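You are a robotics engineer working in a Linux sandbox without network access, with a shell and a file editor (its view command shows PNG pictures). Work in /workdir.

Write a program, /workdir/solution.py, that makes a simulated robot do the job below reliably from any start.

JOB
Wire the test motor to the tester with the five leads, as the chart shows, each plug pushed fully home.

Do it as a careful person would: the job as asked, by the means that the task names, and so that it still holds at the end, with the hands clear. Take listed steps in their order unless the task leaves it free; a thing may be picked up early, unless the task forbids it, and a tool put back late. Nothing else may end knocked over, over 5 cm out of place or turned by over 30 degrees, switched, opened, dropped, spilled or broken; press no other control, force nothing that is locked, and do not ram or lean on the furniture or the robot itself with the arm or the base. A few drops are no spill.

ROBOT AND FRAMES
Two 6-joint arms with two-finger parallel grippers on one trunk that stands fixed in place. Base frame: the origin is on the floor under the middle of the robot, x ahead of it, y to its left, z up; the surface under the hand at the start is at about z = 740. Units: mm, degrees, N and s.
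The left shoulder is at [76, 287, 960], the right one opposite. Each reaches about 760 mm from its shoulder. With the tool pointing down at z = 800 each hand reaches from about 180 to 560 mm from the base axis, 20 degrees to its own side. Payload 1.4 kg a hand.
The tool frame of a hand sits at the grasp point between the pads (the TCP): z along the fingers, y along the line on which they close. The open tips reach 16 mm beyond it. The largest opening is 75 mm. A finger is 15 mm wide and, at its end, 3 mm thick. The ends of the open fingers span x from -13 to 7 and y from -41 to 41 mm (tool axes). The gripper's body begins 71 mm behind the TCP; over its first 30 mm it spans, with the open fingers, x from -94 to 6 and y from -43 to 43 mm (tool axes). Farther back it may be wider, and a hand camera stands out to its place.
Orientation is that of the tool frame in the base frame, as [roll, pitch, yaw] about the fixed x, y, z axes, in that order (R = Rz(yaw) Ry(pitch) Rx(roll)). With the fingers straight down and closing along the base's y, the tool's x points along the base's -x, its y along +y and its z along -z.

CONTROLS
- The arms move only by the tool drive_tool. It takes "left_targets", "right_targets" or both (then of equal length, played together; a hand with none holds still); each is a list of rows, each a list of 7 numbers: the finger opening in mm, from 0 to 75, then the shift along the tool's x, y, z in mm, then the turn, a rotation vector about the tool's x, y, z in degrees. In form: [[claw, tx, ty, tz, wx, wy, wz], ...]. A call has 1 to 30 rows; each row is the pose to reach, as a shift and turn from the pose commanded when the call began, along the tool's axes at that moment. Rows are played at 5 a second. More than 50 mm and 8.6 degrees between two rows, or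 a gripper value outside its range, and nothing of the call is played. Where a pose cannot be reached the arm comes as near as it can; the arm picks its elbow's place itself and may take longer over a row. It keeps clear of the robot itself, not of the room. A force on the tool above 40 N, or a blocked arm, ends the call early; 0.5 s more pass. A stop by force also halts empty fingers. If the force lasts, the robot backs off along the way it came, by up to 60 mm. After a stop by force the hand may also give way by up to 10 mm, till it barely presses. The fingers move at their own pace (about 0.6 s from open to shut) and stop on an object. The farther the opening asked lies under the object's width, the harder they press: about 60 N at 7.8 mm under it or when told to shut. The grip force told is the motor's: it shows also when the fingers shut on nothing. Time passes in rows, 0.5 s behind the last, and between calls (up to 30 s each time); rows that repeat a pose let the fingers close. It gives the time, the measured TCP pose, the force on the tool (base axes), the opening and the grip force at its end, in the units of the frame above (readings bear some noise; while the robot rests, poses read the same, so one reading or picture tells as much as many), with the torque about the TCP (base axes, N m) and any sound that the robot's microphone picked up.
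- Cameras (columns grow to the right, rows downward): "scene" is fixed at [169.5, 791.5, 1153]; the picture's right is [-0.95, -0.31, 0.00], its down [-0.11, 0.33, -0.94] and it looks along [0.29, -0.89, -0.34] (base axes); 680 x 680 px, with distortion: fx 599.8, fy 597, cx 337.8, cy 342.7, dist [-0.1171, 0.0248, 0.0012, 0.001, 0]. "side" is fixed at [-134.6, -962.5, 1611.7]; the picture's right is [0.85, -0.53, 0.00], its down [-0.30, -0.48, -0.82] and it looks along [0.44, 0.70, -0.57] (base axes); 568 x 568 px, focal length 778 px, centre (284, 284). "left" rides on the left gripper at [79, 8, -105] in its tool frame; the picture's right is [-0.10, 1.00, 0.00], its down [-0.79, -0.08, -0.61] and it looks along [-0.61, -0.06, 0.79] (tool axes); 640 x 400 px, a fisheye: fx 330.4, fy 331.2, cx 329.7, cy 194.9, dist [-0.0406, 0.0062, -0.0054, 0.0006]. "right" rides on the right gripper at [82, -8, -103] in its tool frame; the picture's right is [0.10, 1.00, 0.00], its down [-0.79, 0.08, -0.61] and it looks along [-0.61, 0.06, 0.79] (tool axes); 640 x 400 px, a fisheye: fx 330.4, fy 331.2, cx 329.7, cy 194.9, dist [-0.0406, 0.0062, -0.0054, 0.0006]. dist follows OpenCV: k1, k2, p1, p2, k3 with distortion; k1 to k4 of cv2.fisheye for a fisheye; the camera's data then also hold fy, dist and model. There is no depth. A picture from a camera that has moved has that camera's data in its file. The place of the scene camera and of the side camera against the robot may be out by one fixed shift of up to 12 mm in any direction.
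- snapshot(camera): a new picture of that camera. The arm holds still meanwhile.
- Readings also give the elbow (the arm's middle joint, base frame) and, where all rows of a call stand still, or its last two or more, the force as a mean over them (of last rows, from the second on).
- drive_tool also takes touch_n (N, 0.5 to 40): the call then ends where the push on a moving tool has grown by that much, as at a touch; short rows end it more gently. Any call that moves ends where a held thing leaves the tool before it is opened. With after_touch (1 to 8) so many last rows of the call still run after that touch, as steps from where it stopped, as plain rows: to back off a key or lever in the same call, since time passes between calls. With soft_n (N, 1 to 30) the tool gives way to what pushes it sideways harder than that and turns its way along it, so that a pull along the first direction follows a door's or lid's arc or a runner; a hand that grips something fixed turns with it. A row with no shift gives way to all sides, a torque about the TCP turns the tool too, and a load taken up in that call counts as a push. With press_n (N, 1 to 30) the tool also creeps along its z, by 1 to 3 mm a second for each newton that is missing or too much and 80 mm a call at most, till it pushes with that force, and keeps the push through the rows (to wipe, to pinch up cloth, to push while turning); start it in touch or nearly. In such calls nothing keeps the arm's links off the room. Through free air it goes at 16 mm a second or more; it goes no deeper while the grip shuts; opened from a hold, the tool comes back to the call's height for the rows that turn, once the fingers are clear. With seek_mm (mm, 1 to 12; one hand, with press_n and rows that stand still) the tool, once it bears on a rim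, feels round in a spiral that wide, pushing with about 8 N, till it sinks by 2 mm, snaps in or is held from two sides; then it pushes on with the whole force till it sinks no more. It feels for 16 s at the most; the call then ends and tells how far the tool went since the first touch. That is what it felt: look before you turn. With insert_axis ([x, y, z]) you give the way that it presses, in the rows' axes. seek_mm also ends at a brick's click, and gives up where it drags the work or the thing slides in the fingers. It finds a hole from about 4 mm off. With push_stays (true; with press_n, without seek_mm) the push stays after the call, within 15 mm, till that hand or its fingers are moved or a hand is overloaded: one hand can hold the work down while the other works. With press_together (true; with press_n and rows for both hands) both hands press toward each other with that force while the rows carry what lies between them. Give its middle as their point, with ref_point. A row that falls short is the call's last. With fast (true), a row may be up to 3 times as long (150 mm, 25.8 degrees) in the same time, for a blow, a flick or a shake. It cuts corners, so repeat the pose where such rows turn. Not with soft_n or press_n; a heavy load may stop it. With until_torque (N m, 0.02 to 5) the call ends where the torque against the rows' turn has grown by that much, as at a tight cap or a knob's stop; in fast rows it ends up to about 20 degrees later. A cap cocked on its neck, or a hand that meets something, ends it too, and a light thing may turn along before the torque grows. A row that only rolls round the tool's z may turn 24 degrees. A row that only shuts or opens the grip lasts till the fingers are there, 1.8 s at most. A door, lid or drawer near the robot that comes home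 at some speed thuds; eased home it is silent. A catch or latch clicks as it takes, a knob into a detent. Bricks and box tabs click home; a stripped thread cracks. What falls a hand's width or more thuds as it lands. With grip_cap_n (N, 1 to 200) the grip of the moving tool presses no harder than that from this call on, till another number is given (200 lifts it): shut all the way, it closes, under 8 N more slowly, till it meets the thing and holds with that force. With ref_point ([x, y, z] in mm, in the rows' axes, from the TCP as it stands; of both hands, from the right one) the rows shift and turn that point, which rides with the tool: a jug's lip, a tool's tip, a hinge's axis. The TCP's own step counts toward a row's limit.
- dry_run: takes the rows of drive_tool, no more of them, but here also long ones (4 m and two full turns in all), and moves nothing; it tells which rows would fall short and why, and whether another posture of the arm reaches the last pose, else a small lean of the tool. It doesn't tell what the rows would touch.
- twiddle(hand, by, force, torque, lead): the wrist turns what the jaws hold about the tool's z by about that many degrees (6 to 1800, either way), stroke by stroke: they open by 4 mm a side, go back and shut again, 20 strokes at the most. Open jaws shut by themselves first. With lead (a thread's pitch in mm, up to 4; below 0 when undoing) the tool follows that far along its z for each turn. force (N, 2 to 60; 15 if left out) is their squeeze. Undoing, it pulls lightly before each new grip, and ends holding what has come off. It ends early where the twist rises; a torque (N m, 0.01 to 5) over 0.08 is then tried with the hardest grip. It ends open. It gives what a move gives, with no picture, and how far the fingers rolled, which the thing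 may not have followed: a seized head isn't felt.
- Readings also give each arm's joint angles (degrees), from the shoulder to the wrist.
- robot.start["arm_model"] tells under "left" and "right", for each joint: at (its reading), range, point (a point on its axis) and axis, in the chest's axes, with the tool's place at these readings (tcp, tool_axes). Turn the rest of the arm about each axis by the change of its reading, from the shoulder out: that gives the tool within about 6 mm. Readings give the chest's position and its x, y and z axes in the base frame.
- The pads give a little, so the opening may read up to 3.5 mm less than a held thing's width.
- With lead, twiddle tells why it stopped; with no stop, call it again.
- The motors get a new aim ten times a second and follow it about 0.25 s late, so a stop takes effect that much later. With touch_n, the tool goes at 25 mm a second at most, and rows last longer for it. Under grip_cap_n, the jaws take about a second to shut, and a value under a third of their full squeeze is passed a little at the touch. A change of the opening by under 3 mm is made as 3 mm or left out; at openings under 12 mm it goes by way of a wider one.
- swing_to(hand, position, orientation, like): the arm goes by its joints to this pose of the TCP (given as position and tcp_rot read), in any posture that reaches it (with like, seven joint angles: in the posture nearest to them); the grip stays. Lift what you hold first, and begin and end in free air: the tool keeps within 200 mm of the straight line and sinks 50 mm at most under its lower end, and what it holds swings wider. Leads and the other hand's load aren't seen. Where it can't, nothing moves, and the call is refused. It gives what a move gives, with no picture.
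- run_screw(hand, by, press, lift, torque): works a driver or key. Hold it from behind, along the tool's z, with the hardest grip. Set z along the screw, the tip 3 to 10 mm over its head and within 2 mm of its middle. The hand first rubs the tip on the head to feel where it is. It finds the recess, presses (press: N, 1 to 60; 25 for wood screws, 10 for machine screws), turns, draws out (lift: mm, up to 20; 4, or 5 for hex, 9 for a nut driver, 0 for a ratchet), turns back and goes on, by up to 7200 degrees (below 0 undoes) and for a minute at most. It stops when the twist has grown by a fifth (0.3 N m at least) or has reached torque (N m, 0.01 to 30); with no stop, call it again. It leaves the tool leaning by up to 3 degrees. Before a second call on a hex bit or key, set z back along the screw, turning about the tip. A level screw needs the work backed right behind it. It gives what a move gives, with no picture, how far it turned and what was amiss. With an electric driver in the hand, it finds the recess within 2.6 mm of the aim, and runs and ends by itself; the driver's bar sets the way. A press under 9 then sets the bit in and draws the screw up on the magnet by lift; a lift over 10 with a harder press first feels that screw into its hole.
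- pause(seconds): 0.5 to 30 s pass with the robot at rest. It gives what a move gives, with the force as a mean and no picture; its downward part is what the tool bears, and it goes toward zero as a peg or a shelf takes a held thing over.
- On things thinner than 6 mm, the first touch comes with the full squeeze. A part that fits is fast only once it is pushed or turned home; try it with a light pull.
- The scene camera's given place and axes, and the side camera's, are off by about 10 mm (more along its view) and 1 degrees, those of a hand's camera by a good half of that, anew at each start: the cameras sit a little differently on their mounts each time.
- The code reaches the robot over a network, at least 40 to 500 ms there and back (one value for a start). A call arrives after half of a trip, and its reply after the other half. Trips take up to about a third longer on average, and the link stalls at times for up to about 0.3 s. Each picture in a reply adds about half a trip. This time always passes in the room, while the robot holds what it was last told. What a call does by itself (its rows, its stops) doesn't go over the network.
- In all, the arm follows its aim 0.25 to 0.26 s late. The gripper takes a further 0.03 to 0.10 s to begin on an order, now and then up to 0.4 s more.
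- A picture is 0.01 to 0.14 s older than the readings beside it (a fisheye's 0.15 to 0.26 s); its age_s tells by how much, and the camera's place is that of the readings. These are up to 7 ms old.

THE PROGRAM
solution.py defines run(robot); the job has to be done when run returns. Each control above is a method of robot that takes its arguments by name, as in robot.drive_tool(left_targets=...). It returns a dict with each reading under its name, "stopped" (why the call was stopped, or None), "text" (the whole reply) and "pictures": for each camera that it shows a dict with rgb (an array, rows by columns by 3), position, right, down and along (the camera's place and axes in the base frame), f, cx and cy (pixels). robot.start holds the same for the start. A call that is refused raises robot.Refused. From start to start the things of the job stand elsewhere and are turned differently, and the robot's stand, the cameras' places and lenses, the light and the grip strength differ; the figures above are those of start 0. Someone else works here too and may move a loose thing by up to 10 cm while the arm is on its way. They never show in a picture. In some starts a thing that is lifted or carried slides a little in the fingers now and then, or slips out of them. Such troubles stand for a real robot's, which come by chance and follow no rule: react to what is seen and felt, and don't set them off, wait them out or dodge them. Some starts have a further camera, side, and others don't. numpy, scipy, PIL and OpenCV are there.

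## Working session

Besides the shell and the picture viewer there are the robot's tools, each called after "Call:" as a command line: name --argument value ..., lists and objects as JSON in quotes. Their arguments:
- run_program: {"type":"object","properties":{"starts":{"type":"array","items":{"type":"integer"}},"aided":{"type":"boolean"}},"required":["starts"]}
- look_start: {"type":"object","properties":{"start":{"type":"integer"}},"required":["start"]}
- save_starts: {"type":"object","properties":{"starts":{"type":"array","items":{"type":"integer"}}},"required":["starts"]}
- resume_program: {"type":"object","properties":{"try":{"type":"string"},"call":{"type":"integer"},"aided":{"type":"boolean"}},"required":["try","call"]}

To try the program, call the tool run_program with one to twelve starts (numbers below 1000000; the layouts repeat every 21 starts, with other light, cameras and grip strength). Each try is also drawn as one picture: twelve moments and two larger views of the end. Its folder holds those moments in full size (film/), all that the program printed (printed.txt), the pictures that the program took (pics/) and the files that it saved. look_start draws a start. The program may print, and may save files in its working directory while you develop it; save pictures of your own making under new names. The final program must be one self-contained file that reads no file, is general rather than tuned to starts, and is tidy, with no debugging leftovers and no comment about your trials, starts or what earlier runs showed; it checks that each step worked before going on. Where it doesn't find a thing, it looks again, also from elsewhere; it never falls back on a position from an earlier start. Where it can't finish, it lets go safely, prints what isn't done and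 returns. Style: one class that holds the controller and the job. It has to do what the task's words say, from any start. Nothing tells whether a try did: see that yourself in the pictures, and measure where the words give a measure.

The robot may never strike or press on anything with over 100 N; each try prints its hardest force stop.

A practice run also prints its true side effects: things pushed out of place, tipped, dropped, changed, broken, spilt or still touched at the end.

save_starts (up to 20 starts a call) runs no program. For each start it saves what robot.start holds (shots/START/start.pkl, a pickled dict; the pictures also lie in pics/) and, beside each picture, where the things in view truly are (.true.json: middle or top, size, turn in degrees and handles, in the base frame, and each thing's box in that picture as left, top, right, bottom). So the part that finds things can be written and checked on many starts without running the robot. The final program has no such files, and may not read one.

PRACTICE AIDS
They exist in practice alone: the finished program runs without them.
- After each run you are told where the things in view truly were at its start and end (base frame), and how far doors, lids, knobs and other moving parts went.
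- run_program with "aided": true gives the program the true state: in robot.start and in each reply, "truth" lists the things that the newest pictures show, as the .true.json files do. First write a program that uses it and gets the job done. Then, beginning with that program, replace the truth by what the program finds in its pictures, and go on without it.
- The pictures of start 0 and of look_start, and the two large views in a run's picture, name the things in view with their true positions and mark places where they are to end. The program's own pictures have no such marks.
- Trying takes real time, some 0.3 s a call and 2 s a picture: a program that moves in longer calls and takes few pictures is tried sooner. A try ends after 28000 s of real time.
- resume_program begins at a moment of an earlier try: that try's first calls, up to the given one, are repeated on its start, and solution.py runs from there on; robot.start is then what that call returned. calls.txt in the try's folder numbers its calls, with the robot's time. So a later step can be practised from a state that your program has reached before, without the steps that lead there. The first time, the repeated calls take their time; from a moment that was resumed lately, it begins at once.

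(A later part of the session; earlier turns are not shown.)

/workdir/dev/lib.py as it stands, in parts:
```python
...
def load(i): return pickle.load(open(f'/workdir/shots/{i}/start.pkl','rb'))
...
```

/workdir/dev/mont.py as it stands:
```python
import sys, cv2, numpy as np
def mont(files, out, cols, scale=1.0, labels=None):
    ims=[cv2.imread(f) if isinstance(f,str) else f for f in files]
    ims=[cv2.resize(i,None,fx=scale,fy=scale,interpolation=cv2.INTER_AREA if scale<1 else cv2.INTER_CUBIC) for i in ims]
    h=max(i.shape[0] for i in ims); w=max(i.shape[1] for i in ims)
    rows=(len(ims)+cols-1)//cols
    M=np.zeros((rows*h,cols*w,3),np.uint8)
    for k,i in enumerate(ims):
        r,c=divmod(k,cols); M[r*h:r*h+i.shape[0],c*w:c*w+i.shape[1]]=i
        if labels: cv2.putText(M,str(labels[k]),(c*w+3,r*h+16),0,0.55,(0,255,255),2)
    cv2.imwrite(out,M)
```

```bash
cd /workdir && cat dev/core.py | head -420
```

```text
"""Wire the test motor to the tester with five banana leads, guided by the hand cameras."""
from types import SimpleNamespace

import cv2
import numpy as np
from scipy.optimize import least_squares
from scipy.spatial.transform import Rotation


class Wiring:
    HANDS = ("left", "right")
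    JOINTS = [0, 1, 3, 4, 5, 6]
    UP = np.array([0.0, 0.0, 1.0])
    TABLE = 740.0
    SOCKET_Z = TABLE + 45.0
    PITCH, RING, HOLE = 45.0, 7.0, 2.1
    RADIUS, HALF, PIN = 6.5, 15.0, 16.0
    LYING_Z = TABLE + RADIUS
    FINGERTIP = np.array([6.5, 0.0, 16.0])
    TILT = 38.0
    BENCH_RGB = np.array([112.0, 132.5, 105.0])
    # Per colour: hue range, least saturation, and the RGB mix that brings out its outline.
    COLOURS = {"brown": (13, 31, 0.38, (1, -1, 0)), "red": (-12, 11, 0.48, (1, -1, 0)),
               "yellow": (35, 70, 0.40, (0.5, 0.5, -1)), "green": (104, 138, 0.34, (-0.5, 1, -0.5)),
               "blue": (200, 240, 0.38, (-0.5, -0.5, 1))}

    def __init__(self, robot):
        self.robot = robot
        self.state = robot.start
        self.model = robot.start["arm_model"]
        self.aim = {h: self.reading(h) for h in self.HANDS}
        self.opening = {h: 75.0 for h in self.HANDS}
        self.offsets = {h: np.zeros(6) for h in self.HANDS}
        self.mount, self.gain, self.panels, self.sightings, self.filled = {}, {}, {}, [], {}
        for h in self.HANDS:
            picture = robot.start["pictures"][h]
            R, p = self.reading(h)
            axes = Rotation.from_matrix(np.array([picture[k] for k in ("right", "down", "along")]).T)
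            self.mount[h] = R.T @ axes.as_matrix(), R.T @ (picture["position"] - p)
            self.gain[h] = np.ones(3)

    # ------------------------------------------------------------------ geometry

    @staticmethod
    def turn(degrees):
        return cv2.Rodrigues(np.radians(np.asarray(degrees, float)))[0]

    @staticmethod
    def turned(R):
        return Rotation.from_matrix(R).as_rotvec(degrees=True)

    @staticmethod
    def unit(v):
        return v / np.linalg.norm(v, axis=-1, keepdims=True)

    def frame(self, yaw, pitch=0.0, roll=0.0):
        """Axes whose x points along a heading, raised by pitch."""
        return self.turn([0, 0, yaw]) @ self.turn([0, -pitch, 0]) @ self.turn([roll, 0, 0])

    def tool(self, yaw, tilt, roll=0.0):
        """Fingers down, then leant towards the heading by tilt and rolled about the heading."""
        return self.frame(yaw, 0, roll) @ self.turn([0, -tilt, 0]) @ np.diag([-1.0, 1.0, -1.0])

    def shifted(self, pose, twist):
        return self.turn(twist[3:]) @ pose[0], pose[1] + twist[:3]

    def twist(self, start, end):
        return np.r_[end[1] - start[1], self.turned(end[0] @ start[0].T)]

    # ------------------------------------------------------------------ arm model

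    def joints(self, hand):
        return np.array(self.state[hand + "_joint angles"])[self.JOINTS]

    def chain(self, hand, q):
        """Tool pose and Jacobian (per degree) at the joint angles q."""
        model = self.model[hand]
        R, t, points, axes = np.eye(3), np.array(self.state["chest position"]), [], []
        for angle, j in zip(q, self.JOINTS):
            point, axis = np.array(model["point"][j]), self.unit(np.array(model["axis"][j]))
            points.append(R @ point + t)
            axes.append(R @ axis)
            step = self.turn(axis * (angle - model["at"][j]))
            R, t = R @ step, t + R @ (point - step @ point)
        tcp = R @ model["tcp"] + t
        jacobian = np.c_[np.radians(np.cross(axes, tcp - points)), axes].T
        return (R @ np.array(model["tool_axes"]).T, tcp), jacobian

    def solve(self, hand, pose):
        """Joint angles for a pose, and the degrees left to the nearest joint limit."""
        low, high = np.array(self.model[hand]["range"])[self.JOINTS].T
        side = 1 if hand == "left" else -1
        bearing = np.degrees(np.arctan2(300 - side * pose[1][1], pose[1][0] - 60))
        q = np.array([bearing, 35.0, 105.0, 35.0, 90.0, 0.0])
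        weight = np.array([1, 1, 1, 3, 3, 3.0])
        for _ in range(30):
            reached, jacobian = self.chain(hand, q)
            error, jacobian = self.twist(reached, pose) * weight, jacobian * weight[:, None]
            if np.linalg.norm(error) < 0.3:
                return q, min(np.min(q - low), np.min(high - q), q[2] - 18)
            step = np.linalg.solve(jacobian.T @ jacobian + 0.02 * np.eye(6), jacobian.T @ error)
            q += step * min(1, 30 / np.abs(step).max())
        return q, -90.0

    def reading(self, hand):
        R = Rotation.from_euler("xyz", self.state[hand + "_tcp_rot"], degrees=True).as_matrix()
        return R, np.array(self.state[hand + "_position"], float)

    def pose(self, hand):
        """Where the tool is, with the joints' calibrated offsets added to the reading."""
        return self.shifted(self.reading(hand), self.chain(hand, self.joints(hand))[1] @ self.offsets[hand])

    # ------------------------------------------------------------------ pictures

    def look(self, hand):
        return self.view(hand, self.robot.snapshot(camera=hand)["pictures"][hand])

    def view(self, hand, picture):
        rgb = cv2.GaussianBlur(picture["rgb"].astype(np.float32), (0, 0), 0.7) * self.gain[hand]
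        view = SimpleNamespace(hand=hand, rgb=rgb.astype(np.float32), tool=self.pose(hand),
                               reading=self.reading(hand), jacobian=self.chain(hand, self.joints(hand))[1],
                               gap=self.state[hand + "_finger_gap"], dist=picture["dist"],
                               focal=np.array([picture["f"], picture["fy"]]),
                               centre=np.array([picture["cx"], picture["cy"]]))
        view.grey = np.log(view.rgb.mean(axis=2) + 12)
        return view

    def camera(self, view):
        (R, p), (Rc, pc) = view.tool, self.mount[view.hand]
        return R @ Rc, p + R @ pc

    @staticmethod
    def bend(view, angle):
        return 1 + sum(k * angle ** (2 * n + 2) for n, k in enumerate(view.dist))

    def project(self, view, points):
        R, p = self.camera(view)
        local = (points - p) @ R
        off = np.hypot(local[..., :1], local[..., 1:2]) + 1e-9
        angle = np.minimum(np.arctan2(off, local[..., 2:]), 1.5)
        return view.centre + view.focal * local[..., :2] / off * angle * self.bend(view, angle)

    def rays(self, view, pixels):
        flat = (pixels - view.centre) / view.focal
        off = angle = np.linalg.norm(flat, axis=-1, keepdims=True) + 1e-9
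        for _ in range(6):
            angle = off / self.bend(view, angle)
        return np.concatenate([flat / off * np.sin(angle), np.cos(angle)], axis=-1) @ self.camera(view)[0].T

    def on_level(self, view, pixels, z):
        origin, rays = self.camera(view)[1], self.rays(view, pixels)
        return origin + rays * (z - origin[2]) / np.minimum(rays[..., 2:], -0.02)

    @staticmethod
    def sample(image, pixels, outside=0.0):
        grid = pixels.reshape(-1, pixels.shape[-2], 2).astype(np.float32)
        values = cv2.remap(image, grid, None, cv2.INTER_LINEAR, borderValue=[outside] * 4)
        return values.reshape(pixels.shape[:-1] + image.shape[2:])

    def balance(self, view):
        """Set the camera's colour gains so that the bench top shows its known colour."""
        hue, saturation, value = cv2.split(cv2.cvtColor(view.rgb, cv2.COLOR_RGB2HSV))
        bench = (hue > 70) & (hue < 170) & (saturation > 0.12) & (value > 60) & (value < 220)
        seen = np.median(view.rgb[bench], axis=0)
        change = self.BENCH_RGB / seen * seen.sum() / self.BENCH_RGB.sum()
        self.gain[view.hand] = self.gain[view.hand] * change
        view.rgb = (view.rgb * change).astype(np.float32)

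    def mask(self, view, colour):
        low, high, least, _ = self.COLOURS[colour]
        hue, saturation, value = cv2.split(cv2.cvtColor(view.rgb, cv2.COLOR_RGB2HSV))
        found = ((hue - low) % 360 < high - low) & (saturation > least) & (value * saturation > 17)
        return found.astype(np.float32)

    def edges(self, image, pixels, normals, reach):
        """Along each normal: where the image falls most steeply, and by how much per pixel."""
        steps = np.arange(-reach - 1.5, reach + 1.6, 0.5)
        profile = self.sample(image, pixels[:, None] + normals[:, None] * steps[:, None], np.nan)
        fall = np.nan_to_num(profile[:, :-2] - profile[:, 2:])
        steps = steps[1:-1]
        liking = np.exp(-0.5 * (steps / (reach + 0.5)) ** 2)
        peak = 2 + np.argmax((fall * liking)[:, 2:-2], axis=1)
        window = peak[:, None] + np.arange(-2, 3)
        near = np.take_along_axis(fall, window, axis=1)
        weight = np.maximum(near - 0.6 * near[:, 2:3], 0) + 1e-9
        return (weight * steps[window]).sum(axis=1) / weight.sum(axis=1), near[:, 2]

    def fit(self, view, outline, sigma, reaches):
        """Adjust a model until its outline lies on the picture's edges.

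        outline(x) gives a function from parameters to 3D points, and per point: a point just
        outside the outline, a step along it, the image to search and the least fall that counts.
        Returns the parameters and which points found their edge."""
        x = np.zeros(len(sigma))
        for reach in reaches:
            place, beyond, along, image, least = outline(x)
            points = place(x)
            pixels = self.project(view, points)
            normals = self.unit(self.project(view, points + along) - pixels)[:, ::-1] * [1, -1]
            normals *= np.sign(np.sum((self.project(view, beyond) - pixels) * normals, axis=1))[:, None]
            shift, fall = self.edges(image, pixels, normals, reach)
            seen = fall > (least(pixels + normals * shift[:, None], normals) if callable(least) else least)
            slopes = np.array([np.sum((self.project(view, place(x + 0.01 * s * e)) - pixels) * normals, axis=1)
                               for s, e in zip(sigma, np.eye(len(x)))]).T * 100
            step = np.zeros(len(x))
            for _ in range(6):
                miss = shift - slopes @ step
                weight = seen / (1 + (miss / (0.3 * reach)) ** 2)
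                step = np.linalg.solve((slopes.T * weight) @ slopes + np.eye(len(x)),
                                       (slopes.T * weight) @ shift - x / sigma)
            x = x + step * sigma
        return x, seen & (np.abs(miss) < 1.0)

    # ------------------------------------------------------------------ fingers

    def calibrate_mount(self, view):
        """Correct the camera's place on the hand from the outline of the open fingers."""
        R, p = view.tool
        lines = [((6.5, 3, 14), (6.5, 8, -13), (0, 1, 0)), ((6.5, 8, -13), (6.5, 17, -35), (0, 1, 0)),
                 ((-6.3, 0, 14), (-35, 0, -19), (0, -1, 0)), ((6.5, 0.5, 16), (6.5, 2.5, 16), (0, 0, 1))]
        points, beyond, along = [], [], []
        for side in (1, -1):
            for (a, b, out), count in zip(lines, (14, 10, 18, 5)):
                line = np.linspace(a, b, count) + [0, view.gap / 2, 0]
                points.append(line * [1, side, 1])
                beyond.append((line + out) * [1, side, 1])
                along.append(np.tile(np.subtract(b, a) * [1, side, 1] * 0.02, (count, 1)))
        points, beyond, along = (np.vstack(v) @ R.T for v in (points, beyond, along))
        Rc = self.camera(view)[0]
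        span = np.arange(-16, 16.1, 1.0)
        shifts = np.stack(np.meshgrid(span, span, span[::4]), axis=-1).reshape(-1, 1, 3) @ Rc.T
        outward = beyond - points
        contrast = [self.sample(view.grey, self.project(view, p + shifts + points + outward * s)) for s in (1, -1)]
        start = p + shifts[np.argmax(np.clip(contrast[0] - contrast[1], -0.2, 0.5).sum(axis=1)), 0]
        x, found = self.fit(view, lambda x: (lambda y: start + y + points, start + x + beyond, along, -view.grey, 0.05),
                            np.full(3, 5.0), (4, 3, 2, 2))
        if found.mean() > 0.55:
            self.mount[view.hand] = self.mount[view.hand][0], self.mount[view.hand][1] - R.T @ (start + x - p)
        return found.mean()

    # ------------------------------------------------------------------ plugs

    def silhouette(self, eye, back, front, radius):
        """Outline of a cylinder along x as seen from eye: points, points beyond them, steps along it."""
        facing = np.arctan2(eye[2], eye[1])
        limb = np.arccos(radius / max(np.hypot(eye[1], eye[2]), radius + 0.1))
        rows = []
        for angle in (facing - limb, facing + limb):
            radial = np.array([0, np.cos(angle), np.sin(angle)])
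            rows += [([s, 0, 0] + radius * radial, radial, [0.3, 0, 0]) for s in np.linspace(back + 1, front - 1, 14)]
        for end, sign in ((back, -1), (front, 1)):
            cap_seen = sign * (eye[0] - end) > 0
            first, last = (facing + limb, facing - limb + 2 * np.pi) if cap_seen else (facing - limb, facing + limb)
            for angle in np.linspace(first, last, 18)[1:-1]:
                radial = np.array([0, np.cos(angle), np.sin(angle)])
                rows.append(([end, 0, 0] + (radius - 0.3) * radial, radial + [sign, 0, 0],
                             [0, -0.3 * radial[2], 0.3 * radial[1]]))
        points, outward, along = (np.array(v, float) for v in zip(*rows))
        return points, points + 0.3 * outward, along

    def fit_plug(self, view, colour, plug, sigma, reaches=(5, 4, 3, 2, 2)):
        """Refine a plug's pose (x towards the pin, origin amid the body); sigma is for xyz, pitch and yaw."""
        mask = self.mask(view, colour)
        image = view.rgb @ np.array(self.COLOURS[colour][3], np.float32)

        def posed(x):
            return plug[0] @ self.frame(x[4], x[3]), plug[1] + plug[0] @ x[:3]

        def least(pixels, normals):
            inside = self.sample(mask, pixels - 2.5 * normals) > 0.4
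            outside = self.sample(mask, pixels + 3.5 * normals) < 0.6
            return np.where(inside & outside, 1.5, np.inf)

        def outline(x):
            R, p = posed(x)
            points, beyond, along = self.silhouette(R.T @ (self.camera(view)[1] - p), -self.HALF, self.HALF, self.RADIUS)
            return lambda y: points @ posed(y)[0].T + posed(y)[1], beyond @ R.T + p, along @ R.T, image, least

        x, found = self.fit(view, outline, np.array(sigma, float), reaches)
        return posed(x), found

    def likeness(self, view, mask, R, p):
        """How well plugs at the poses R[i], p[i] match a colour mask; 1 is perfect."""
        eye = self.unit(self.camera(view)[1] - p)
        axis = R[..., 0]
        across = self.unit(np.cross(eye, axis))
        stretch = np.abs(np.sum(eye * axis, axis=-1, keepdims=True))
        stretch = np.minimum(stretch / np.sqrt(1.0001 - stretch ** 2), 5) * self.RADIUS

        def share(spots, push=0):
            points = np.stack([p + axis * (s + push * stretch) + across * w for s, w in spots], axis=-2)
            return self.sample(mask, self.project(view, points)).mean(axis=-1)

        body = share([(s, w) for s in (-13, -7, 0, 7, 13) for w in (-4, 0, 4)])
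        flanks = share([(s, w) for s in (-12, -4, 4, 12) for w in (-10, 10)])
        ahead = share([(s, w) for s in (19, 23, 28) for w in (-3, 0, 3)], 1)
        tail = share([(-18, 0), (-21, 0), (-24, 0)], -0.7)
        shoulders = share([(s, w) for s in (-20, -24) for w in (-6.5, 6.5)], -0.7)
        return 0.75 * body + 0.25 * tail - 0.7 * flanks - 0.5 * ahead - 0.25 * shoulders

    def lying_plugs(self, view, colour):
        """Plugs of a colour that lie on the bench, best first, as (likeness, pose)."""
        mask = self.mask(view, colour)
        solid = cv2.morphologyEx(mask.astype(np.uint8), cv2.MORPH_CLOSE, np.ones((2, 2), np.uint8))
        depth = cv2.distanceTransform(solid, cv2.DIST_L2, 5)
        rows, columns = np.nonzero(depth > 2.1)
        if not len(rows):
            return []
        spots = self.on_level(view, np.c_[columns, rows], self.LYING_Z)
        distance = np.linalg.norm(spots - self.camera(view)[1], axis=1)
        thick = depth[rows, columns] * distance / view.focal[0]
        keep = (thick > 3.6) & (thick < 11) & (distance < 700)
        spots, thick = spots[keep], thick[keep]
        headings = np.array([self.frame(yaw) for yaw in range(0, 360, 10)])
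        grid = np.array([[a, b, 0] for a in (-12, -8, -4, 0, 4, 8, 12) for b in (-2, 0, 2)], float)
        plugs = []
        while len(spots) and len(plugs) < 10:
            spot = spots[np.argmax(thick)]
            spot = spots[np.linalg.norm(spots - spot, axis=1) < 22].mean(axis=0)
            R = np.repeat(headings, len(grid), axis=0)
            p = spot + np.einsum("hij,gj->hgi", headings, grid).reshape(-1, 3)
            score = self.likeness(view, mask, R, p)
            best = np.argmax(score)
            plugs.append((score[best], (R[best], p[best])))
            keep = np.linalg.norm(spots - spot, axis=1) > 26
            keep[np.argmax(thick)] = False
            spots, thick = spots[keep], thick[keep]
        return sorted((plug for plug in plugs if plug[0] > 0.45), key=lambda plug: -plug[0])

    # ------------------------------------------------------------------ motion

    def drive(self, paths, **options):
        """Play lists of commanded poses, one list per hand; returns why it stopped early, if it did."""
        count = max(len(path) for path in paths.values())
        for first in range(0, count, 30):
            rows = {}
            for hand, path in paths.items():
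                part = (path + path[-1:] * count)[first:min(first + 30, count)]
                R0, p0 = self.aim[hand]
                rows[hand + "_targets"] = [[float(self.opening[hand]), *(R0.T @ (p - p0)).tolist(),
                                            *self.turned(R0.T @ R).tolist()] for R, p in part]
                self.aim[hand] = part[-1]
            self.state = self.robot.drive_tool(**rows, **options)
            if self.state["stopped"]:
                for hand in paths:
                    self.aim[hand] = self.reading(hand)
                return self.state["stopped"]
        return None

    def line(self, start, end, step=40.0):
        twist = self.twist(start, end)
        count = int(max(np.linalg.norm(twist[:3]) / step, np.linalg.norm(twist[3:]) / 7.0)) + 1
        return [self.shifted(start, twist * k / count) for k in range(1, count + 1)]

    def route(self, hand, poses, step=40.0):
        """Commanded poses that take the tool through the given true poses."""
        path = [self.aim[hand]]
        for pose in poses:
            error = self.chain(hand, self.solve(hand, pose)[0])[1] @ self.offsets[hand]
            path += self.line(path[-1], self.shifted(pose, -error), step)
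        return path[1:]

    def move(self, hand, *poses, step=40.0, **options):
        return self.drive({hand: self.route(hand, poses, step)}, **options)

    def push(self, hand, twist, step=40.0, **options):
        """Shift the commanded pose."""
        twist = np.r_[twist, np.zeros(6 - len(twist))]
        return self.drive({hand: self.line(self.aim[hand], self.shifted(self.aim[hand], twist), step)}, **options)

    def grip(self, hand, opening):
        self.opening[hand] = opening
        self.drive({hand: [self.aim[hand]] * 2})
        return self.state[hand + "_finger_gap"]

    # ------------------------------------------------------------------ sockets

    def socket(self, panel, index):
        R, p = self.panels[panel]
        return p + R[:, 1] * self.PITCH * (2 - index)

    def ring_template(self, panel, per_mm):
        half = int(round(10 * per_mm))
        radius = np.hypot(*np.mgrid[-half:half + 1, -half:half + 1]) / per_mm
        levels = (0.2, 1.0, 0.0) if panel == "tester" else (0.0, 0.55, 1.0)
        return np.interp(radius, (self.HOLE - 0.7, self.HOLE + 0.7, self.RING - 0.7, self.RING + 0.7),
                         (levels[0], levels[1], levels[1], levels[2])).astype(np.float32)

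    def face(self, pose, width, height, per_mm):
        """Grid of points on an upright face, as someone in front of it sees them."""
        down, right = np.mgrid[-height * per_mm:height * per_mm + 1, -width * per_mm:width * per_mm + 1] / per_mm
        return pose[1] - right[..., None] * pose[0][:, 1] - down[..., None] * pose[0][:, 2]

    def find_panel(self, view, panel):
        """Search a picture for the panel's row of five rings; its rough pose, or None."""
        eye = self.camera(view)[1]
        grid = self.face((np.eye(3), eye + [330, 0, -160]), 420, 130, 1)
        flat = self.sample(view.grey, self.project(view, grid))
        score = np.max([cv2.matchTemplate(cv2.copyMakeBorder(flat, *[len(t) // 2] * 4, cv2.BORDER_REPLICATE), t,
                                          cv2.TM_CCOEFF_NORMED)
                        for t in (self.ring_template(panel, scale) for scale in (0.75, 0.9, 1.1, 1.35))], axis=0)
        contrast = cv2.dilate(flat, np.ones((17, 17))) - cv2.erode(flat, np.ones((17, 17)))
        peaks = np.argwhere((score == cv2.dilate(score, np.ones((15, 15)))) & (score > 0.5) & (contrast > 0.25))
        peaks = peaks[np.argsort(-score[tuple(peaks.T)])[:60]]
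        best = 0.0, None
        for a in peaks:
            for b in peaks:
                rise, length = b - a
                if 110 < length < 290 and abs(rise) < 0.15 * length:
                    gaps = np.linalg.norm((np.linspace(a, b, 5)[:, None] - peaks) * [2, 1], axis=2)
                    total = score[tuple(peaks[gaps.argmin(axis=1)].T)].sum()
                    if gaps.min(axis=1).max() < 0.035 * length and total > best[0]:
                        middle = grid[tuple(peaks[gaps[2].argmin()])]
                        best = total, eye + (middle - eye) * 4 * self.PITCH / np.hypot(rise, length)
        return None if best[0] < 3.2 else (np.eye(3), best[1])

    def clear_view(self, view, plug=None):
        """Where a picture shows the panels: no finger, lead or held plug in front."""
        R, p = view.tool
        hidden = np.zeros(view.grey.shape, np.uint8)
```

```bash
cd /workdir && sed -n 420,560p dev/core.py; cat dev/dbg.py dev/off.py dev/exp.py dev/show.py dev/lib.py
```

```text
        hidden = np.zeros(view.grey.shape, np.uint8)
        tip = [(6.5, 0, 16), (6.5, 3, 16), (-4.5, 0, 16), (-4.5, 3, 16), (6.5, 8, -13), (6.5, 0, -13), (-30, 0, -13)]
        root = [(6.5, 8, -13), (6.5, 0, -13), (-30, 0, -13), (-66, 0, -46), (6.5, 0, -60), (6.5, 28, -60)]
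        solids = [p + ((np.array(part) + [0, view.gap / 2, 0]) * [1, side, 1]) @ R.T
                  for part in (tip, root) for side in (1, -1)]
        if plug:
            circle = np.array([[0, np.cos(a), np.sin(a)] for a in np.radians(range(0, 360, 20))])
            for back, front, radius in ((-self.HALF, self.HALF, self.RADIUS), (0, self.HALF + self.PIN, 2)):
                solids.append(plug[1] + np.vstack([circle * radius + [s, 0, 0] for s in (back, front)]) @ plug[0].T)
        for solid in solids:
            cv2.fillConvexPoly(hidden, cv2.convexHull(self.project(view, solid).round().astype(np.int32)), 1)
        hidden[np.ptp(view.rgb, axis=2) > 0.4 * view.rgb.max(axis=2) + 8] = 1
        return 1 - cv2.dilate(hidden, np.ones((3, 3))).astype(np.float32)

    def find_rings(self, view, panel, reach, plug=None, slack=2.5):
        """Pixels and match of a panel's free rings, searched within reach of where they are expected."""
        clear, template, per_mm = self.clear_view(view, plug), self.ring_template(panel, 2), 2
        scores, grids = {}, {}
        for index in range(5):
            if (panel, index) not in self.filled:
                grid = self.face((self.panels[panel][0], self.socket(panel, index)), reach + 10, reach + 10, per_mm)
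                pixels = self.project(view, grid)
                flat, weight = self.sample(view.grey, pixels), self.sample(clear, pixels)
                flat -= flat.mean()

                def summed(image, kernel):
                    return cv2.matchTemplate(image, kernel, cv2.TM_CCORR).astype(float)

                ones = np.ones_like(template)
                count = summed(weight, ones) + 1e-3
                mean_i, mean_t = summed(weight * flat, ones) / count, summed(weight, template) / count
                var_i = np.maximum(summed(weight * flat ** 2, ones) / count - mean_i ** 2, 0) + 0.05 ** 2
                var_t = np.maximum(summed(weight, template ** 2) / count - mean_t ** 2, 0) + 0.05 ** 2
                match = (summed(weight * flat, template) / count - mean_i * mean_t) / np.sqrt(var_i * var_t)
                scores[index] = (match * np.minimum(count / (0.15 * template.size), 1)).astype(np.float32)
                grids[index] = pixels[20:-20, 20:-20].astype(np.float32)
        size = 2 * int(slack * per_mm) + 1
        together = sum(np.maximum(cv2.dilate(s, np.ones((size, size))) - 0.4, 0) ** 2 for s in scores.values())
        middle = np.array(np.unravel_index(np.argmax(cv2.GaussianBlur(together, (0, 0), 2)), together.shape))
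        near = np.abs(np.moveaxis(np.indices(together.shape), 0, 2) - middle).max(axis=2) <= size // 2 + 1
        near[[0, -1]] = near[:, [0, -1]] = False
        rings = {}
        for index, score in scores.items():
            r, c = np.unravel_index(np.argmax(np.where(near, score, -1)), score.shape)
            if score[r, c] > 0.68 and score[r, c] >= score[r - 1:r + 2, c - 1:c + 2].max():
                fine = [0.5 * (a - b) / (a + b - 2 * score[r, c] - 1e-9) for a, b in (score[r, [c - 1, c + 1]], score[[r - 1, r + 1], c])]
                rings[index] = self.sample(grids[index], np.array([[[c + fine[0], r + fine[1]]]]))[0, 0], score[r, c]
        return rings

    def calibrate_arms(self):
        """Find the joints' offsets and the panels' places that explain all sightings of the rings."""
        names = list(self.panels)

        def apply(x):
            self.offsets = dict(zip(self.HANDS, x[:12].reshape(2, 6)))
            for name, (px, py, yaw) in zip(names, x[12:12 + 3 * len(names)].reshape(-1, 3)):
                self.panels[name] = self.frame(yaw), np.array([px, py, self.SOCKET_Z])
            return x[12 + 3 * len(names):].reshape(-1, 6)

        def misses(x):
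            play = apply(x)
            result = [x[:12] / 1.6, x[14:12 + 3 * len(names):3] / 8, play.ravel() / 0.2]
            for (view, seen), loose in zip(self.sightings, play):
                view.tool = self.shifted(view.reading, view.jacobian @ (self.offsets[view.hand] + loose))
                points = np.array([self.socket(*key) for key in seen])
                miss = (self.project(view, points) - list(seen.values())).ravel() / 0.4
                result.append(miss / (1 + (miss / 3) ** 2) ** 0.25)
            return np.concatenate(result)

        start = np.r_[self.offsets["left"], self.offsets["right"],
                      np.ravel([(*self.panels[n][1][:2], self.heading(self.panels[n])) for n in names]),
                      np.zeros(6 * len(self.sightings))]
        solution = least_squares(misses, start, max_nfev=25)
        misses(solution.x)
        return solution

    @staticmethod
    def heading(pose):
        return np.degrees(np.arctan2(pose[0][1, 0], pose[0][0, 0]))

    def sight(self, view, reach):
        """Note the rings that a picture shows, for the calibration."""
        seen = {}
        for panel in self.panels:
            rings = self.find_rings(view, panel, reach, slack=reach / 4 + 1)
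            if len(rings) >= 3:
                seen.update({(panel, index): pixel for index, (pixel, _) in rings.items()})
        if seen:
            self.sightings.append((view, seen))
        return seen

    def move_both(self, left, right):
        self.drive({"left": self.route("left", [left]), "right": self.route("right", [right])})

    def locate(self, view, reach, plug=None):
        """Correct a view's tool pose by the rings that it shows; returns how many it used."""
        start, seen = view.tool, {}
        for panel in self.panels:
            held = plug and self.compose(view.tool, plug)
            rings = self.find_rings(view, panel, reach, held, slack=reach / 4 + 1)
            seen.update({(panel, index): pixel for index, (pixel, _) in rings.items()})
        if len(seen) < 2:
            return {}
        points = np.array([self.socket(*key) for key in seen])
        sigma = np.array([6, 6, 6, 1.0, 0.7, 1.0])

        def misses(x):
            view.tool = self.shifted(start, x * sigma)
            miss = (self.project(view, points) - list(seen.values())).ravel() / 0.3
            return np.r_[x, miss / (1 + (miss / 3) ** 2) ** 0.25]

        r = misses(least_squares(misses, np.zeros(6)).x)
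        return dict(zip(seen, r[6:].reshape(-1, 2) * 0.3))

    @staticmethod
    def compose(outer, inner):
        return outer[0] @ inner[0], outer[1] + outer[0] @ inner[1]

    @staticmethod
    def inverse(pose):
        return pose[0].T, -pose[0].T @ pose[1]

    def moved(self, hand, turns):
        """The pose that the hand would read with its joints turned from where they are."""
        q = self.joints(hand)
        return self.shifted(self.reading(hand), self.twist(self.chain(hand, q)[0], self.chain(hand, q + turns)[0]))

    def turns(self, hand, pose):
        """The joint turns that lead from the hand's reading to a pose."""
        turns = np.zeros(6)
        for _ in range(4):
            turns += np.linalg.solve(self.chain(hand, self.joints(hand) + turns)[1], self.twist(self.moved(hand, turns), pose))
        return turns


import pickle, time, copy, glob
np.set_printoptions(precision=1, suppress=True, linewidth=170)
A = np.array
class Spy:
    def __init__(s, robot):
        s.r = robot; s.start = robot.start; s.Refused = robot.Refused; s.n = 0; s.log = []; s.truth = robot.start.get('truth'); s.w = None; s.ck = {}
    def __getattr__(s, name):
        def call(**k):
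            if s.w is not None: aim = copy.deepcopy(s.w.aim)
            r = getattr(s.r, name)(**k); s.n += 1
            if 'truth' in r and r['truth']: s.truth = r['truth']
            s.log.append((s.n, name, k, {a: b for a, b in r.items() if a != 'pictures'}, aim if s.w is not None else None))
            return r
        return call
    def mark(s, tag, **extra):
        d = {k: v for k, v in s.w.__dict__.items() if k not in ('robot', 'sightings') and not callable(v)}
        d['state'] = {k: v for k, v in d['state'].items() if k != 'pictures'}
        s.ck[s.n] = pickle.dumps((d, extra)); print('MARK', s.n, tag)
    def restore(s, run, n):
        d, extra = pickle.loads(pickle.load(open('/workdir/runs/%s/ck.pkl' % run, 'rb'))[n])
        w = Wiring.__new__(Wiring); w.__dict__.update(d); w.robot = s; w.sightings = []; s.w = w; s.n = n
        return w, extra
    def plug(s, colour, near):
        if not s.truth: return None
        T = s.truth['things'] if isinstance(s.truth, dict) else s.truth
        ts = [t for t in T if t['name'] == colour + ' plug']
        if not ts: return None
        t = min(ts, key=lambda t: np.linalg.norm(np.array(t['centre']) - near))
        return t['centre'], t['tilt']
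    def save(s):
        pickle.dump(s.log, open('log.pkl', 'wb')); pickle.dump(s.ck, open('ck.pkl', 'wb'))
def st(w, h, tag=''):
    r = w.state; R, p = w.reading(h)
    print(' #%d %s %s t=%.0f read' % (w.robot.n, tag, h[0], r['time_s']), p, 'aim-read', w.aim[h][1] - p, 'F', r.get(h + '_mean force', r[h + '_wrist_force']), 'gap', r[h + '_finger_gap'], (r['stopped'] or '')[:60], r.get('sound') or '')
def ang(R):
    a = R[:, 0]; return np.degrees([np.arctan2(a[1], a[0]), np.arcsin(a[2])])
import sys,importlib; sys.path.insert(0,'/workdir/dev')
from lib import *
from mont import mont
from types import SimpleNamespace
np.set_printoptions(precision=2,suppress=True,linewidth=170)
def mk(start,mod='core'):
    W=importlib.import_module(mod).Wiring
    return W(SimpleNamespace(start=start))
def spy(w):
    """record the outline of the last fit"""
    f=w.fit; w.drawn=[]
    def g(view,outline,sigma,reaches,*a,**k):
        x,found=f(view,outline,sigma,reaches,*a,**k)[:2]
        w.drawn.append((w.project(view,outline(x)[0](x)),found)); return x,found
    w.fit=g
def draw(view,items,z=4,box=None,size=(110,110)):
    if box is None:
        c=np.vstack([i[0] for i in items]); c=(c.min(0)+c.max(0))/2
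    else: c=np.array(box,float)
    im=crop((255*(np.clip(view.rgb,0,255)/255)**.8).astype(np.uint8)[:,:,::-1].copy(),c[0],c[1],size[0],size[1],z)
    for px,fd in items:
        for q,f in zip(px,fd):
            u=(q-c+np.array(size)/2)*z
            cv2.circle(im,(int(u[0]*16),int(u[1]*16)),20,(255,255,255) if f else (255,0,255),-1,cv2.LINE_AA,4)
    return im[::-1,::-1].copy()
def replay(run,mod='core'):
    """yields (w, call number, picture file, view) for each snapshot of a run"""
    import os
    d=sorted(glob.glob('/workdir/runs/%s*'%run))[-1]; s=int(d.split('start')[-1].split('_')[0])
    log=pickle.load(open(d+'/log.pkl','rb'))
    start=load(s); w=mk(start,mod)
    fs=sorted([f[:-4] for f in glob.glob(d+'/pics/*.png') if int(os.path.basename(f).split('_')[0])>0],key=lambda f:int(os.path.basename(f).split('_')[0]))
    return w,start,log,fs
def views(run,mod='core'):
    """w, list of (call, view, picture, file) with offsets zero"""
    w,start,log,fs=replay(run,mod)
    for h in w.HANDS:
        v=w.view(h,start['pictures'][h]); w.balance(v); w.calibrate_mount(v)
    out=[]; fs=list(fs)
    for e in log:
        n,name,k,r=e[:4]
        if name=='snapshot':
            f=fs.pop(0); p=pic(f)
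            if k['camera'] in w.HANDS: v=w.view(k['camera'],p); v.state=w.state; v.truth=r.get('truth'); v.n=n; v.file=f; out.append(v)
        elif 'left_position' in r: w.state=r
    return w,out
import re
def run(robot):
    robot=Spy(robot); w=Wiring(robot); robot.w=w
    def dry(h,poses,gap):
        R0,p0=w.aim[h]
        rows=[[gap,*(R0.T@(p-p0)).tolist(),*w.turned(R0.T@R).tolist()] for R,p in poses]
        return robot.dry_run(**{h+'_targets':rows})['text']
    h='right'; w.move(h,(w.tool(0,0),A([330,-330,900.])))
    out=[]
    for y,gap in ((-340,22.),):
      for yaw in (-90,-70,-50,0,90):
        for tilt in (38,20,0,-20,-40):
          line=[]
          for roll in (0,10,20,30,40) if yaw else (0,):
            R=w.tool(yaw,tilt,roll*np.sign(yaw)); tip=w.FINGERTIP if tilt>0 else A([1,0,16.]) if tilt==0 else A([-4.5,0,16])
            xs=[330,290]+list(range(270,158,-4))
            t=dry(h,[(R,A([x,y,741.])-R@tip) for x in xs],gap)
            m=re.search(r'\(row (\d+): ([^;]*)',t)
            line.append('ok' if not m else '%d%s'%(xs[int(m.group(1))-1]+4,'' if 'body' in m.group(2) else '['+m.group(2)[:8]+']'))
          print(y,gap,yaw,tilt,line)
import sys,glob,os; sys.path.insert(0,'/workdir/dev')
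from mont import mont
import cv2
# show.py RUN cols scale [call numbers...]
run=sorted(glob.glob('/workdir/runs/%s*'%sys.argv[1]))[-1] if sys.argv[1]!='last' else sorted(glob.glob('/workdir/runs/*'))[-1]
fs=sorted(glob.glob(run+'/pics/*.png'),key=lambda f:int(os.path.basename(f).split('_')[0]))
sel=sys.argv[4:]
num=lambda f:int(os.path.basename(f).split('_')[0])
if sel:
    keep=set()
    for s in sel:
        if '-' in s: a,b=s.split('-'); keep|=set(range(int(a),int(b)+1))
        else: keep.add(int(s))
    fs=[f for f in fs if num(f) in keep]
else: fs=[f for f in fs if num(f)>0]
ims=[cv2.imread(f) for f in fs]
ims=[i[::-1,::-1].copy() if i.shape[0]==400 else cv2.resize(i,(400,400),interpolation=cv2.INTER_AREA) for i in ims]
mont(ims,'/workdir/view/a.png',int(sys.argv[2]),float(sys.argv[3]),[os.path.basename(f)[:-4] for f in fs]); print(run,len(fs))
import numpy as np, cv2, pickle, json, glob
from scipy.spatial.transform import Rotation as Rot
def rpy(a): return Rot.from_euler('xyz',a,degrees=True).as_matrix()
def rv(v): return Rot.from_rotvec(v,degrees=True).as_matrix()
def load(i): return pickle.load(open(f'/workdir/shots/{i}/start.pkl','rb'))
def camR(p):
    R=np.array([p['right'],p['down'],p['along']],float).T
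    u,_,vt=np.linalg.svd(R); return u@vt
def Kof(p): return np.array([[p['f'],0,p['cx']],[0,p.get('fy',p['f']),p['cy']],[0,0,1.]])
def proj(p,X,R=None,t=None):
    R=camR(p) if R is None else R; t=np.array(p['position']) if t is None else t
    Y=(np.atleast_2d(X)-t)@R
    if p.get('model')=='fisheye':
        r=np.hypot(Y[:,0],Y[:,1])+1e-12; th=np.arctan2(r,Y[:,2]); k=p['dist']
        d=th*(1+k[0]*th**2+k[1]*th**4+k[2]*th**6+k[3]*th**8)
        return np.c_[p['cx']+p['f']*d*Y[:,0]/r,p['cy']+p['fy']*d*Y[:,1]/r]
    return cv2.projectPoints(Y,np.zeros(3),np.zeros(3),Kof(p),np.array(p.get('dist',[0]*5),float))[0][:,0]
def rays(p,uv):
    uv=np.atleast_2d(np.array(uv,float))
    if p.get('model')=='fisheye':
        x=(uv[:,0]-p['cx'])/p['f']; y=(uv[:,1]-p['cy'])/p['fy']; d=np.hypot(x,y)+1e-12; th=d.copy(); k=p['dist']
        for _ in range(10): th=d/(1+k[0]*th**2+k[1]*th**4+k[2]*th**6+k[3]*th**8)
        return np.c_[np.sin(th)*x/d,np.sin(th)*y/d,np.cos(th)]
    q=cv2.undistortPoints(uv[:,None],Kof(p),np.array(p.get('dist',[0]*5),float))[:,0]
    q=np.c_[q,np.ones(len(q))]; return q/np.linalg.norm(q,axis=1)[:,None]
def fk(m,q):
    R=np.eye(3); t=np.zeros(3); pts=[]
    for a,at,pt,ax in zip(q,m['at'],m['point'],m['axis']):
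        pt=np.array(pt); pts.append(R@pt+t+[0,0,960])
        if not any(ax): continue
        Rj=rv(np.array(ax)/np.linalg.norm(ax)*(a-at)); t=t+R@(pt-Rj@pt); R=R@Rj
    return R@np.array(m['tool_axes']).T, R@np.array(m['tcp'])+t+[0,0,960], pts
def ik(m,R,p,q0=None):
    from scipy.optimize import least_squares
    idx=[0,1,3,4,5,6]; rg=np.array(m['range'])[idx]
    q0=np.array(m['at'] if q0 is None else q0,float)
    def f(x):
        q=np.zeros(7); q[idx]=x; Rq,pq,_=fk(m,q)
        return np.r_[pq-p,200*Rot.from_matrix(Rq@R.T).as_rotvec()]
    r=least_squares(f,np.clip(q0[idx],rg[:,0]+.1,rg[:,1]-.1),bounds=(rg[:,0],rg[:,1]))
    q=np.zeros(7); q[idx]=r.x; return q,np.linalg.norm(r.fun)
def toolR(yaw,tilt,roll=0):
    return rv([0,0,yaw])@rv([roll,0,0])@rv([0,-tilt,0])@np.diag([-1.,1,-1])
def pic(path):
    p=json.load(open(path+'.json')); p['rgb']=cv2.imread(path+'.png')[:,:,::-1].copy(); return p
def crop(img,x,y,w,h,z):
    M=np.array([[z,0,-(x-w/2)*z],[0,z,-(y-h/2)*z]],float)
    return cv2.warpAffine(img,M,(int(w*z),int(h*z)),flags=cv2.INTER_CUBIC)
```

View /workdir/start0/pics/000_side.png

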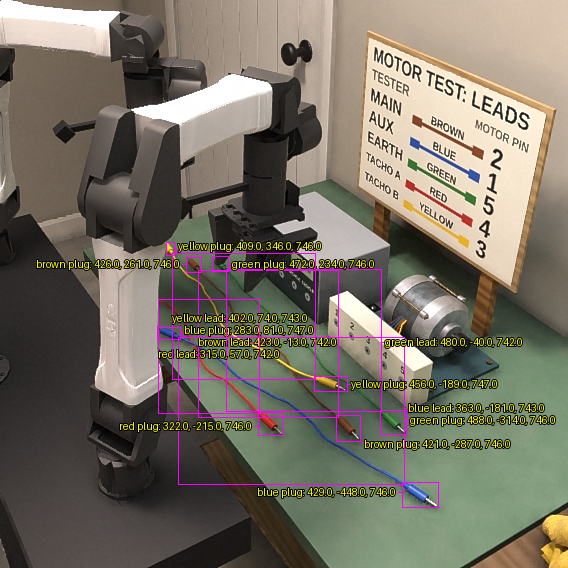

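View /workdir/start0/pics/000_scene.png

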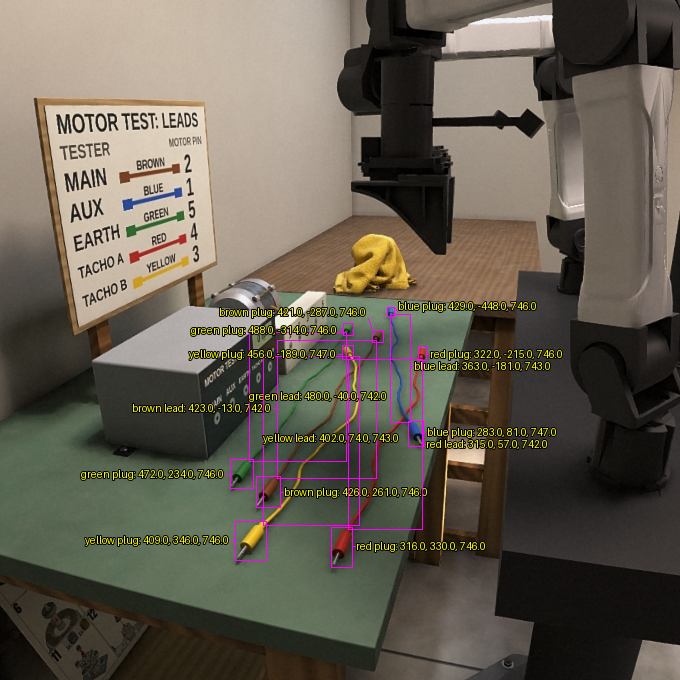

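```bash
cd /workdir && ls runs/016_start0 runs/015_start0 runs/008_start0 && cat runs/015_start0/printed.txt | head -60; python3 -c "
import pickle,numpy as np
L=pickle.load(open('dev/layouts.pkl','rb')); P=pickle.load(open('dev/panels.pkl','rb'))
for k in range(21):
    print(k,np.round(P[k]).astype(int), ' '.join('%s(%d,%d,%d)'%(c[:2] if c!='blue' else 'bu',p[0]-P[k][0],p[1],h) for c,p,h in L[k]))
"
```

```text
runs/008_start0:
calls.txt
film
film.png
log.pkl
pics
printed.txt
solution.py

runs/015_start0:
calls.txt
ck.pkl
film
film.png
log.pkl
pics
printed.txt
solution.py

runs/016_start0:
calls.txt
ck.pkl
film
film.png
log.pkl
pics
printed.txt
solution.py
0 N 0 0 tip [ 0.1 -0.9  0.1] ypr [-0.3  0.1] ([502.0, -6.0, 786.0], 87) F [-2.33, 1.66, 0.35] 
2 N 0 0 tip [ 1.1 -0.1  0.6] ypr [-0.3 -0.1] ([503.0, -5.0, 786.0], 87) F [-3.84, 1.06, 0.85] 
4 N 0 0 tip [ 4.5 -0.   1. ] ypr [-0.2  0. ] ([506.0, -5.0, 786.0], 87) F [-4.98, 0.84, -0.88] 
4 N 1.5 0 tip [ 5.1 -0.   0.9] ypr [-0.3  0.4] ([507.0, -5.0, 786.0], 87) F [-4.21, 0.81, 1.14] 
4 N 3 0 tip [ 5.9 -0.1  0.7] ypr [-0.1  1.6] ([508.0, -5.0, 785.0], 89) F [-6.26, 0.14, 5.36] 
6 N 3 0 tip [11.1 -0.   1. ] ypr [0.  2.9] ([513.0, -5.0, 785.0], 90) F [-5.15, -0.25, 1.66] 
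8 N 3 0 tip [11.8 -0.   1. ] ypr [-0.3  2.8] ([514.0, -5.0, 785.0], 90) F [-10.21, 1.14, 0.94] 
10 N 3 0 tip [12.4  0.   1. ] ypr [-0.4  2.7] ([514.0, -5.0, 785.0], 89) F [-10.91, 0.23, 0.99] 
12 N 3 0 tip [12.8 -0.   1. ] ypr [-0.4  2.8] ([515.0, -5.0, 785.0], 89) F [-13.89, 0.86, 1.36] 
14 N 3 0 tip [13.2 -0.   1.1] ypr [-0.4  2.8] ([515.0, -5.0, 785.0], 89) F [-16.04, 1.32, 1.3] 
14 N 5 0 tip [17.2 -0.   1.3] ypr [-0.1  4.2] ([519.0, -5.0, 785.0], 91) F [-12.63, -0.7, 2.0] 
14 N 3 2 tip [17.3  0.   1. ] ypr [0.4 2.8] ([519.0, -5.0, 785.0], 89) F [-17.72, 2.3, 1.33] 
14 N 3 -2 tip [17.2 -0.3  1. ] ypr [-1.4  2.8] ([519.0, -4.0, 785.0], 89) F [-16.29, -1.06, 4.12] 
14 N 3 0 tip [17.2 -0.2  1. ] ypr [-1.   2.7] ([519.0, -5.0, 785.0], 89) F [-18.03, 1.73, 3.0] 
16 N 3 0 tip [17.2 -0.1  1. ] ypr [-0.7  2.8] ([519.0, -5.0, 785.0], 89) F [-18.2, 1.41, 0.68] 
MARK 66 pushed
None
press tip [17.2 -0.2 -0. ] ypr [-0.7 -0.5] ([519.0, -5.0, 786.0], 87) F [-25.31, 3.83, 4.21] Traceback (most recent call last):
  File "<string>", line 5, in <module>
    print(k,np.round(P[k]).astype(int), ' '.join('%s(%d,%d,%d)'%(c[:2] if c!='blue' else 'bu',p[0]-P[k][0],p[1],h) for c,p,h in L[k]))
                                        ~~~~~~~~^^^^^^^^^^^^^^^^^^^^^^^^^^^^^^^^^^^^^^^^^^^^^^^^^^^^^^^^^^^^^^^^^^^^^^^^^^^^^^^^^^^^^
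  File "<string>", line 5, in <genexpr>
    print(k,np.round(P[k]).astype(int), ' '.join('%s(%d,%d,%d)'%(c[:2] if c!='blue' else 'bu',p[0]-P[k][0],p[1],h) for c,p,h in L[k]))
                                                                                                                       ^^^^^
TypeError: cannot unpack non-iterable NoneType object
```

```bash
cd /workdir && python3 dev/show.py 017_start0 4 0.5 12-13 24-25 36-37 42-43 && python3 -c "
import pickle
s=pickle.load(open('shots/0/start.pkl','rb'))
print(s['arm_model']['left']['range']); print(s.keys())
"
```

```text
/workdir/runs/017_start0 3
[[-148.0, 173.0], [-88.0, 118.0], [0.0, 0.0], [2.0, 175.0], [-88.0, 88.0], [2.0, 178.0], [-118.0, 118.0]]
dict_keys(['stopped', 'text', 'time_s', 'left_position', 'left_tcp_rot', 'left_wrist_force', 'left_torque', 'left_finger_gap', 'left_grip_force', 'left_joint angles', 'left_elbow', 'right_position', 'right_tcp_rot', 'right_wrist_force', 'right_torque', 'right_finger_gap', 'right_grip_force', 'right_joint angles', 'right_elbow', 'chest position', 'chest axes', 'pictures', 'arm_model'])
```

```bash
cd /workdir && python3 -c "
import pickle,numpy as np
L=pickle.load(open('dev/layouts.pkl','rb')); P=pickle.load(open('dev/panels.pkl','rb'))
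for k in range(21):
    print(k,np.round(P[k]).astype(int), ' '.join('%s(%d,%d,%d)'%(e[0][:2] if e[0]!='blue' else 'bu',e[1][0]-P[k][0],e[1][1],e[2]) for e in L[k] if e))
"; ls runs/017_start0/pics | grep png | tr '\n' ' '; sed -n '/^def run/,$p' runs/012_start0/solution.py;  sed -n '/^def run/,$p' runs/015_start0/solution.py
```

```text
000_left.png 000_right.png 000_scene.png 000_side.png 002_left.png 003_right.png 006_left.png 007_right.png 009_left.png 010_right.png 013_left.png 014_right.png 016_left.png 017_right.png 020_left.png 021_right.png 023_left.png 024_right.png 027_left.png 028_right.png 030_left.png 032_right.png 034_left.png 035_right.png 038_left.png 039_right.png 041_left.png 042_right.png 045_left.png 046_right.png 048_left.png 049_right.png 052_left.png 053_right.png 055_left.png 056_right.png def run(robot):
    robot=Spy(robot); w,x=robot.restore('009_start0',27); h='left'; colour='yellow'
    held,bias=x['held'],x['bias']; S=w.socket('tester',4)
    def target(off): return w.compose((np.eye(3),S-[31+off,0,0]),w.inverse(held))
    def see(tag):
        nonlocal bias,held
        v=w.look(h); t0=v.tool; v.tool=w.shifted(v.tool,bias)
        seen=w.locate(v,6,held); bias=w.twist(t0,v.tool)
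        pl,f=w.fit_plug(v,colour,w.compose(v.tool,held),(1,.5,1,2,1),(3,2,2)); now=w.compose(w.inverse(v.tool),pl)
        F=w.tool(0,38).T
        pl=w.compose(v.tool,held); e=pl[1]+31*pl[0][:,0]-S
        print(tag,'tip',e,'ypr',ang(pl[0]),'bias',bias,'held',F.T@(now[1]-w.FINGERTIP),ang(F.T@now[0]),robot.plug(colour,pl[1]),'F',w.state.get(h+'_mean force'),w.state.get('sound',''))
        return v,e
    v,e=see('start'); learn=np.zeros(6)
    for k in range(5):
        goal=w.shifted(target(2),-bias+learn); g=w.turns(h,goal)
        fw=g-w.turns(h,w.shifted(goal,A([-15,0,0,0,0,0.]))); sg=np.sign(fw); run=sg*np.maximum(np.abs(fw),1.)
        path=[w.moved(h,g-run-sg*FRIC)]*3+[w.moved(h,g-run*(1-i/5)+sg*FRIC) for i in range(1,6)]
        w.drive({h:path+path[-1:]}); v,e=see('run')
        if np.hypot(e[1],e[2])<.8: break
        learn+=0.8*w.twist(v.tool,target(2))
    robot.mark('aligned',held=held,bias=bias,sg=sg,learn=learn)
    for force in (0,2,4,6,8,10,12,14,16,18,20,22,24):
        depth=max(e[0],0)+3
        goal=w.shifted(target(-depth),-bias+learn); g=w.turns(h,goal)
        P,J=w.chain(h,w.joints(h)+g); tip=w.compose(P,held); tip=tip[1]+31*tip[0][:,0]
        tau=np.degrees(J[:3]).T@[force,0,0]+J[3:].T@np.cross(tip-P[1],[force,0,0])
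        end=w.moved(h,g+sg*FRIC+tau/K)
        w.drive({h:w.line(w.aim[h],end,5)+[end]*2}); v,e=see('%d N'%force)
        if w.state['stopped']: print(w.state['stopped']); break
    print(tau/K)
    robot.mark('pushed',held=held,bias=bias)
    goal=w.reading(h); w.drive({h:w.line(w.aim[h],goal,15)+[goal]}); see('relax')
    w.grip(h,30); w.push(h,[-30,0,20]); see('free')
    robot.save()
def run(robot):
    robot=Spy(robot); w,x=robot.restore('012_start0',36); h='left'; colour='yellow'
    held,bias,sg,learn=x['held'],x['bias'],x['sg'],x['learn']; S=w.socket('tester',4)
    def target(off,pitch=0,yaw=0):
        R=w.frame(yaw,pitch); return w.compose((R,S-[off,0,0]-31*R[:,0]),w.inverse(held))
    def see(tag):
        nonlocal bias,held
        v=w.look(h); t0=v.tool; v.tool=w.shifted(v.tool,bias)
        seen=w.locate(v,8,held); bias=w.twist(t0,v.tool)
        pl=w.compose(v.tool,held); e=pl[1]+31*pl[0][:,0]-S
        print(tag,'tip',e,'ypr',ang(pl[0]),robot.plug(colour,pl[1]),'F',w.state.get(h+'_mean force'),w.state.get('sound',''))
        return v,e
    b0=bias.copy(); e=[0]
    for force,pitch,yaw in ((0,0,0),(2,0,0),(4,0,0),(4,1.5,0),(4,3,0),(6,3,0),(8,3,0),(10,3,0),(12,3,0),(14,3,0),(14,5,0),(14,3,2),(14,3,-2),(14,3,0),(16,3,0)):
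        depth=max(e[0],0)+3
        goal=w.shifted(target(-depth,pitch,yaw),-bias+learn); g=w.turns(h,goal)
        P,J=w.chain(h,w.joints(h)+g); tip=w.compose(P,held); tip=tip[1]+31*tip[0][:,0]
        tau=np.degrees(J[:3]).T@[force,0,0]+J[3:].T@np.cross(tip-P[1],[force,0,0])
        end=w.moved(h,g+sg*FRIC+tau/K)
        w.drive({h:w.line(w.aim[h],end,5)+[end]*2}); v,e=see('%d N %g %g'%(force,pitch,yaw))
        if w.state['stopped']: print(w.state['stopped']); break
    robot.mark('pushed',held=held,bias=bias)
    ax=(w.aim[h][0].T@[1,0,0]).tolist()
    w.drive({h:[w.aim[h]]*10},press_n=26,insert_axis=ax,push_stays=True); print(w.state['stopped']); see('press')
    robot.save()Traceback (most recent call last):
  File "<string>", line 5, in <module>
    print(k,np.round(P[k]).astype(int), ' '.join('%s(%d,%d,%d)'%(e[0][:2] if e[0]!='blue' else 'bu',e[1][0]-P[k][0],e[1][1],e[2]) for e in L[k] if e))
                                        ~~~~~~~~^^^^^^^^^^^^^^^^^^^^^^^^^^^^^^^^^^^^^^^^^^^^^^^^^^^^^^^^^^^^^^^^^^^^^^^^^^^^^^^^^^^^^^^^^^^^^^^^^^^^^
  File "<string>", line 5, in <genexpr>
    print(k,np.round(P[k]).astype(int), ' '.join('%s(%d,%d,%d)'%(e[0][:2] if e[0]!='blue' else 'bu',e[1][0]-P[k][0],e[1][1],e[2]) for e in L[k] if e))
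                                                                                                    ~~~~~~~^~~~~~~~
TypeError: unsupported operand type(s) for -: 'str' and 'int'
```

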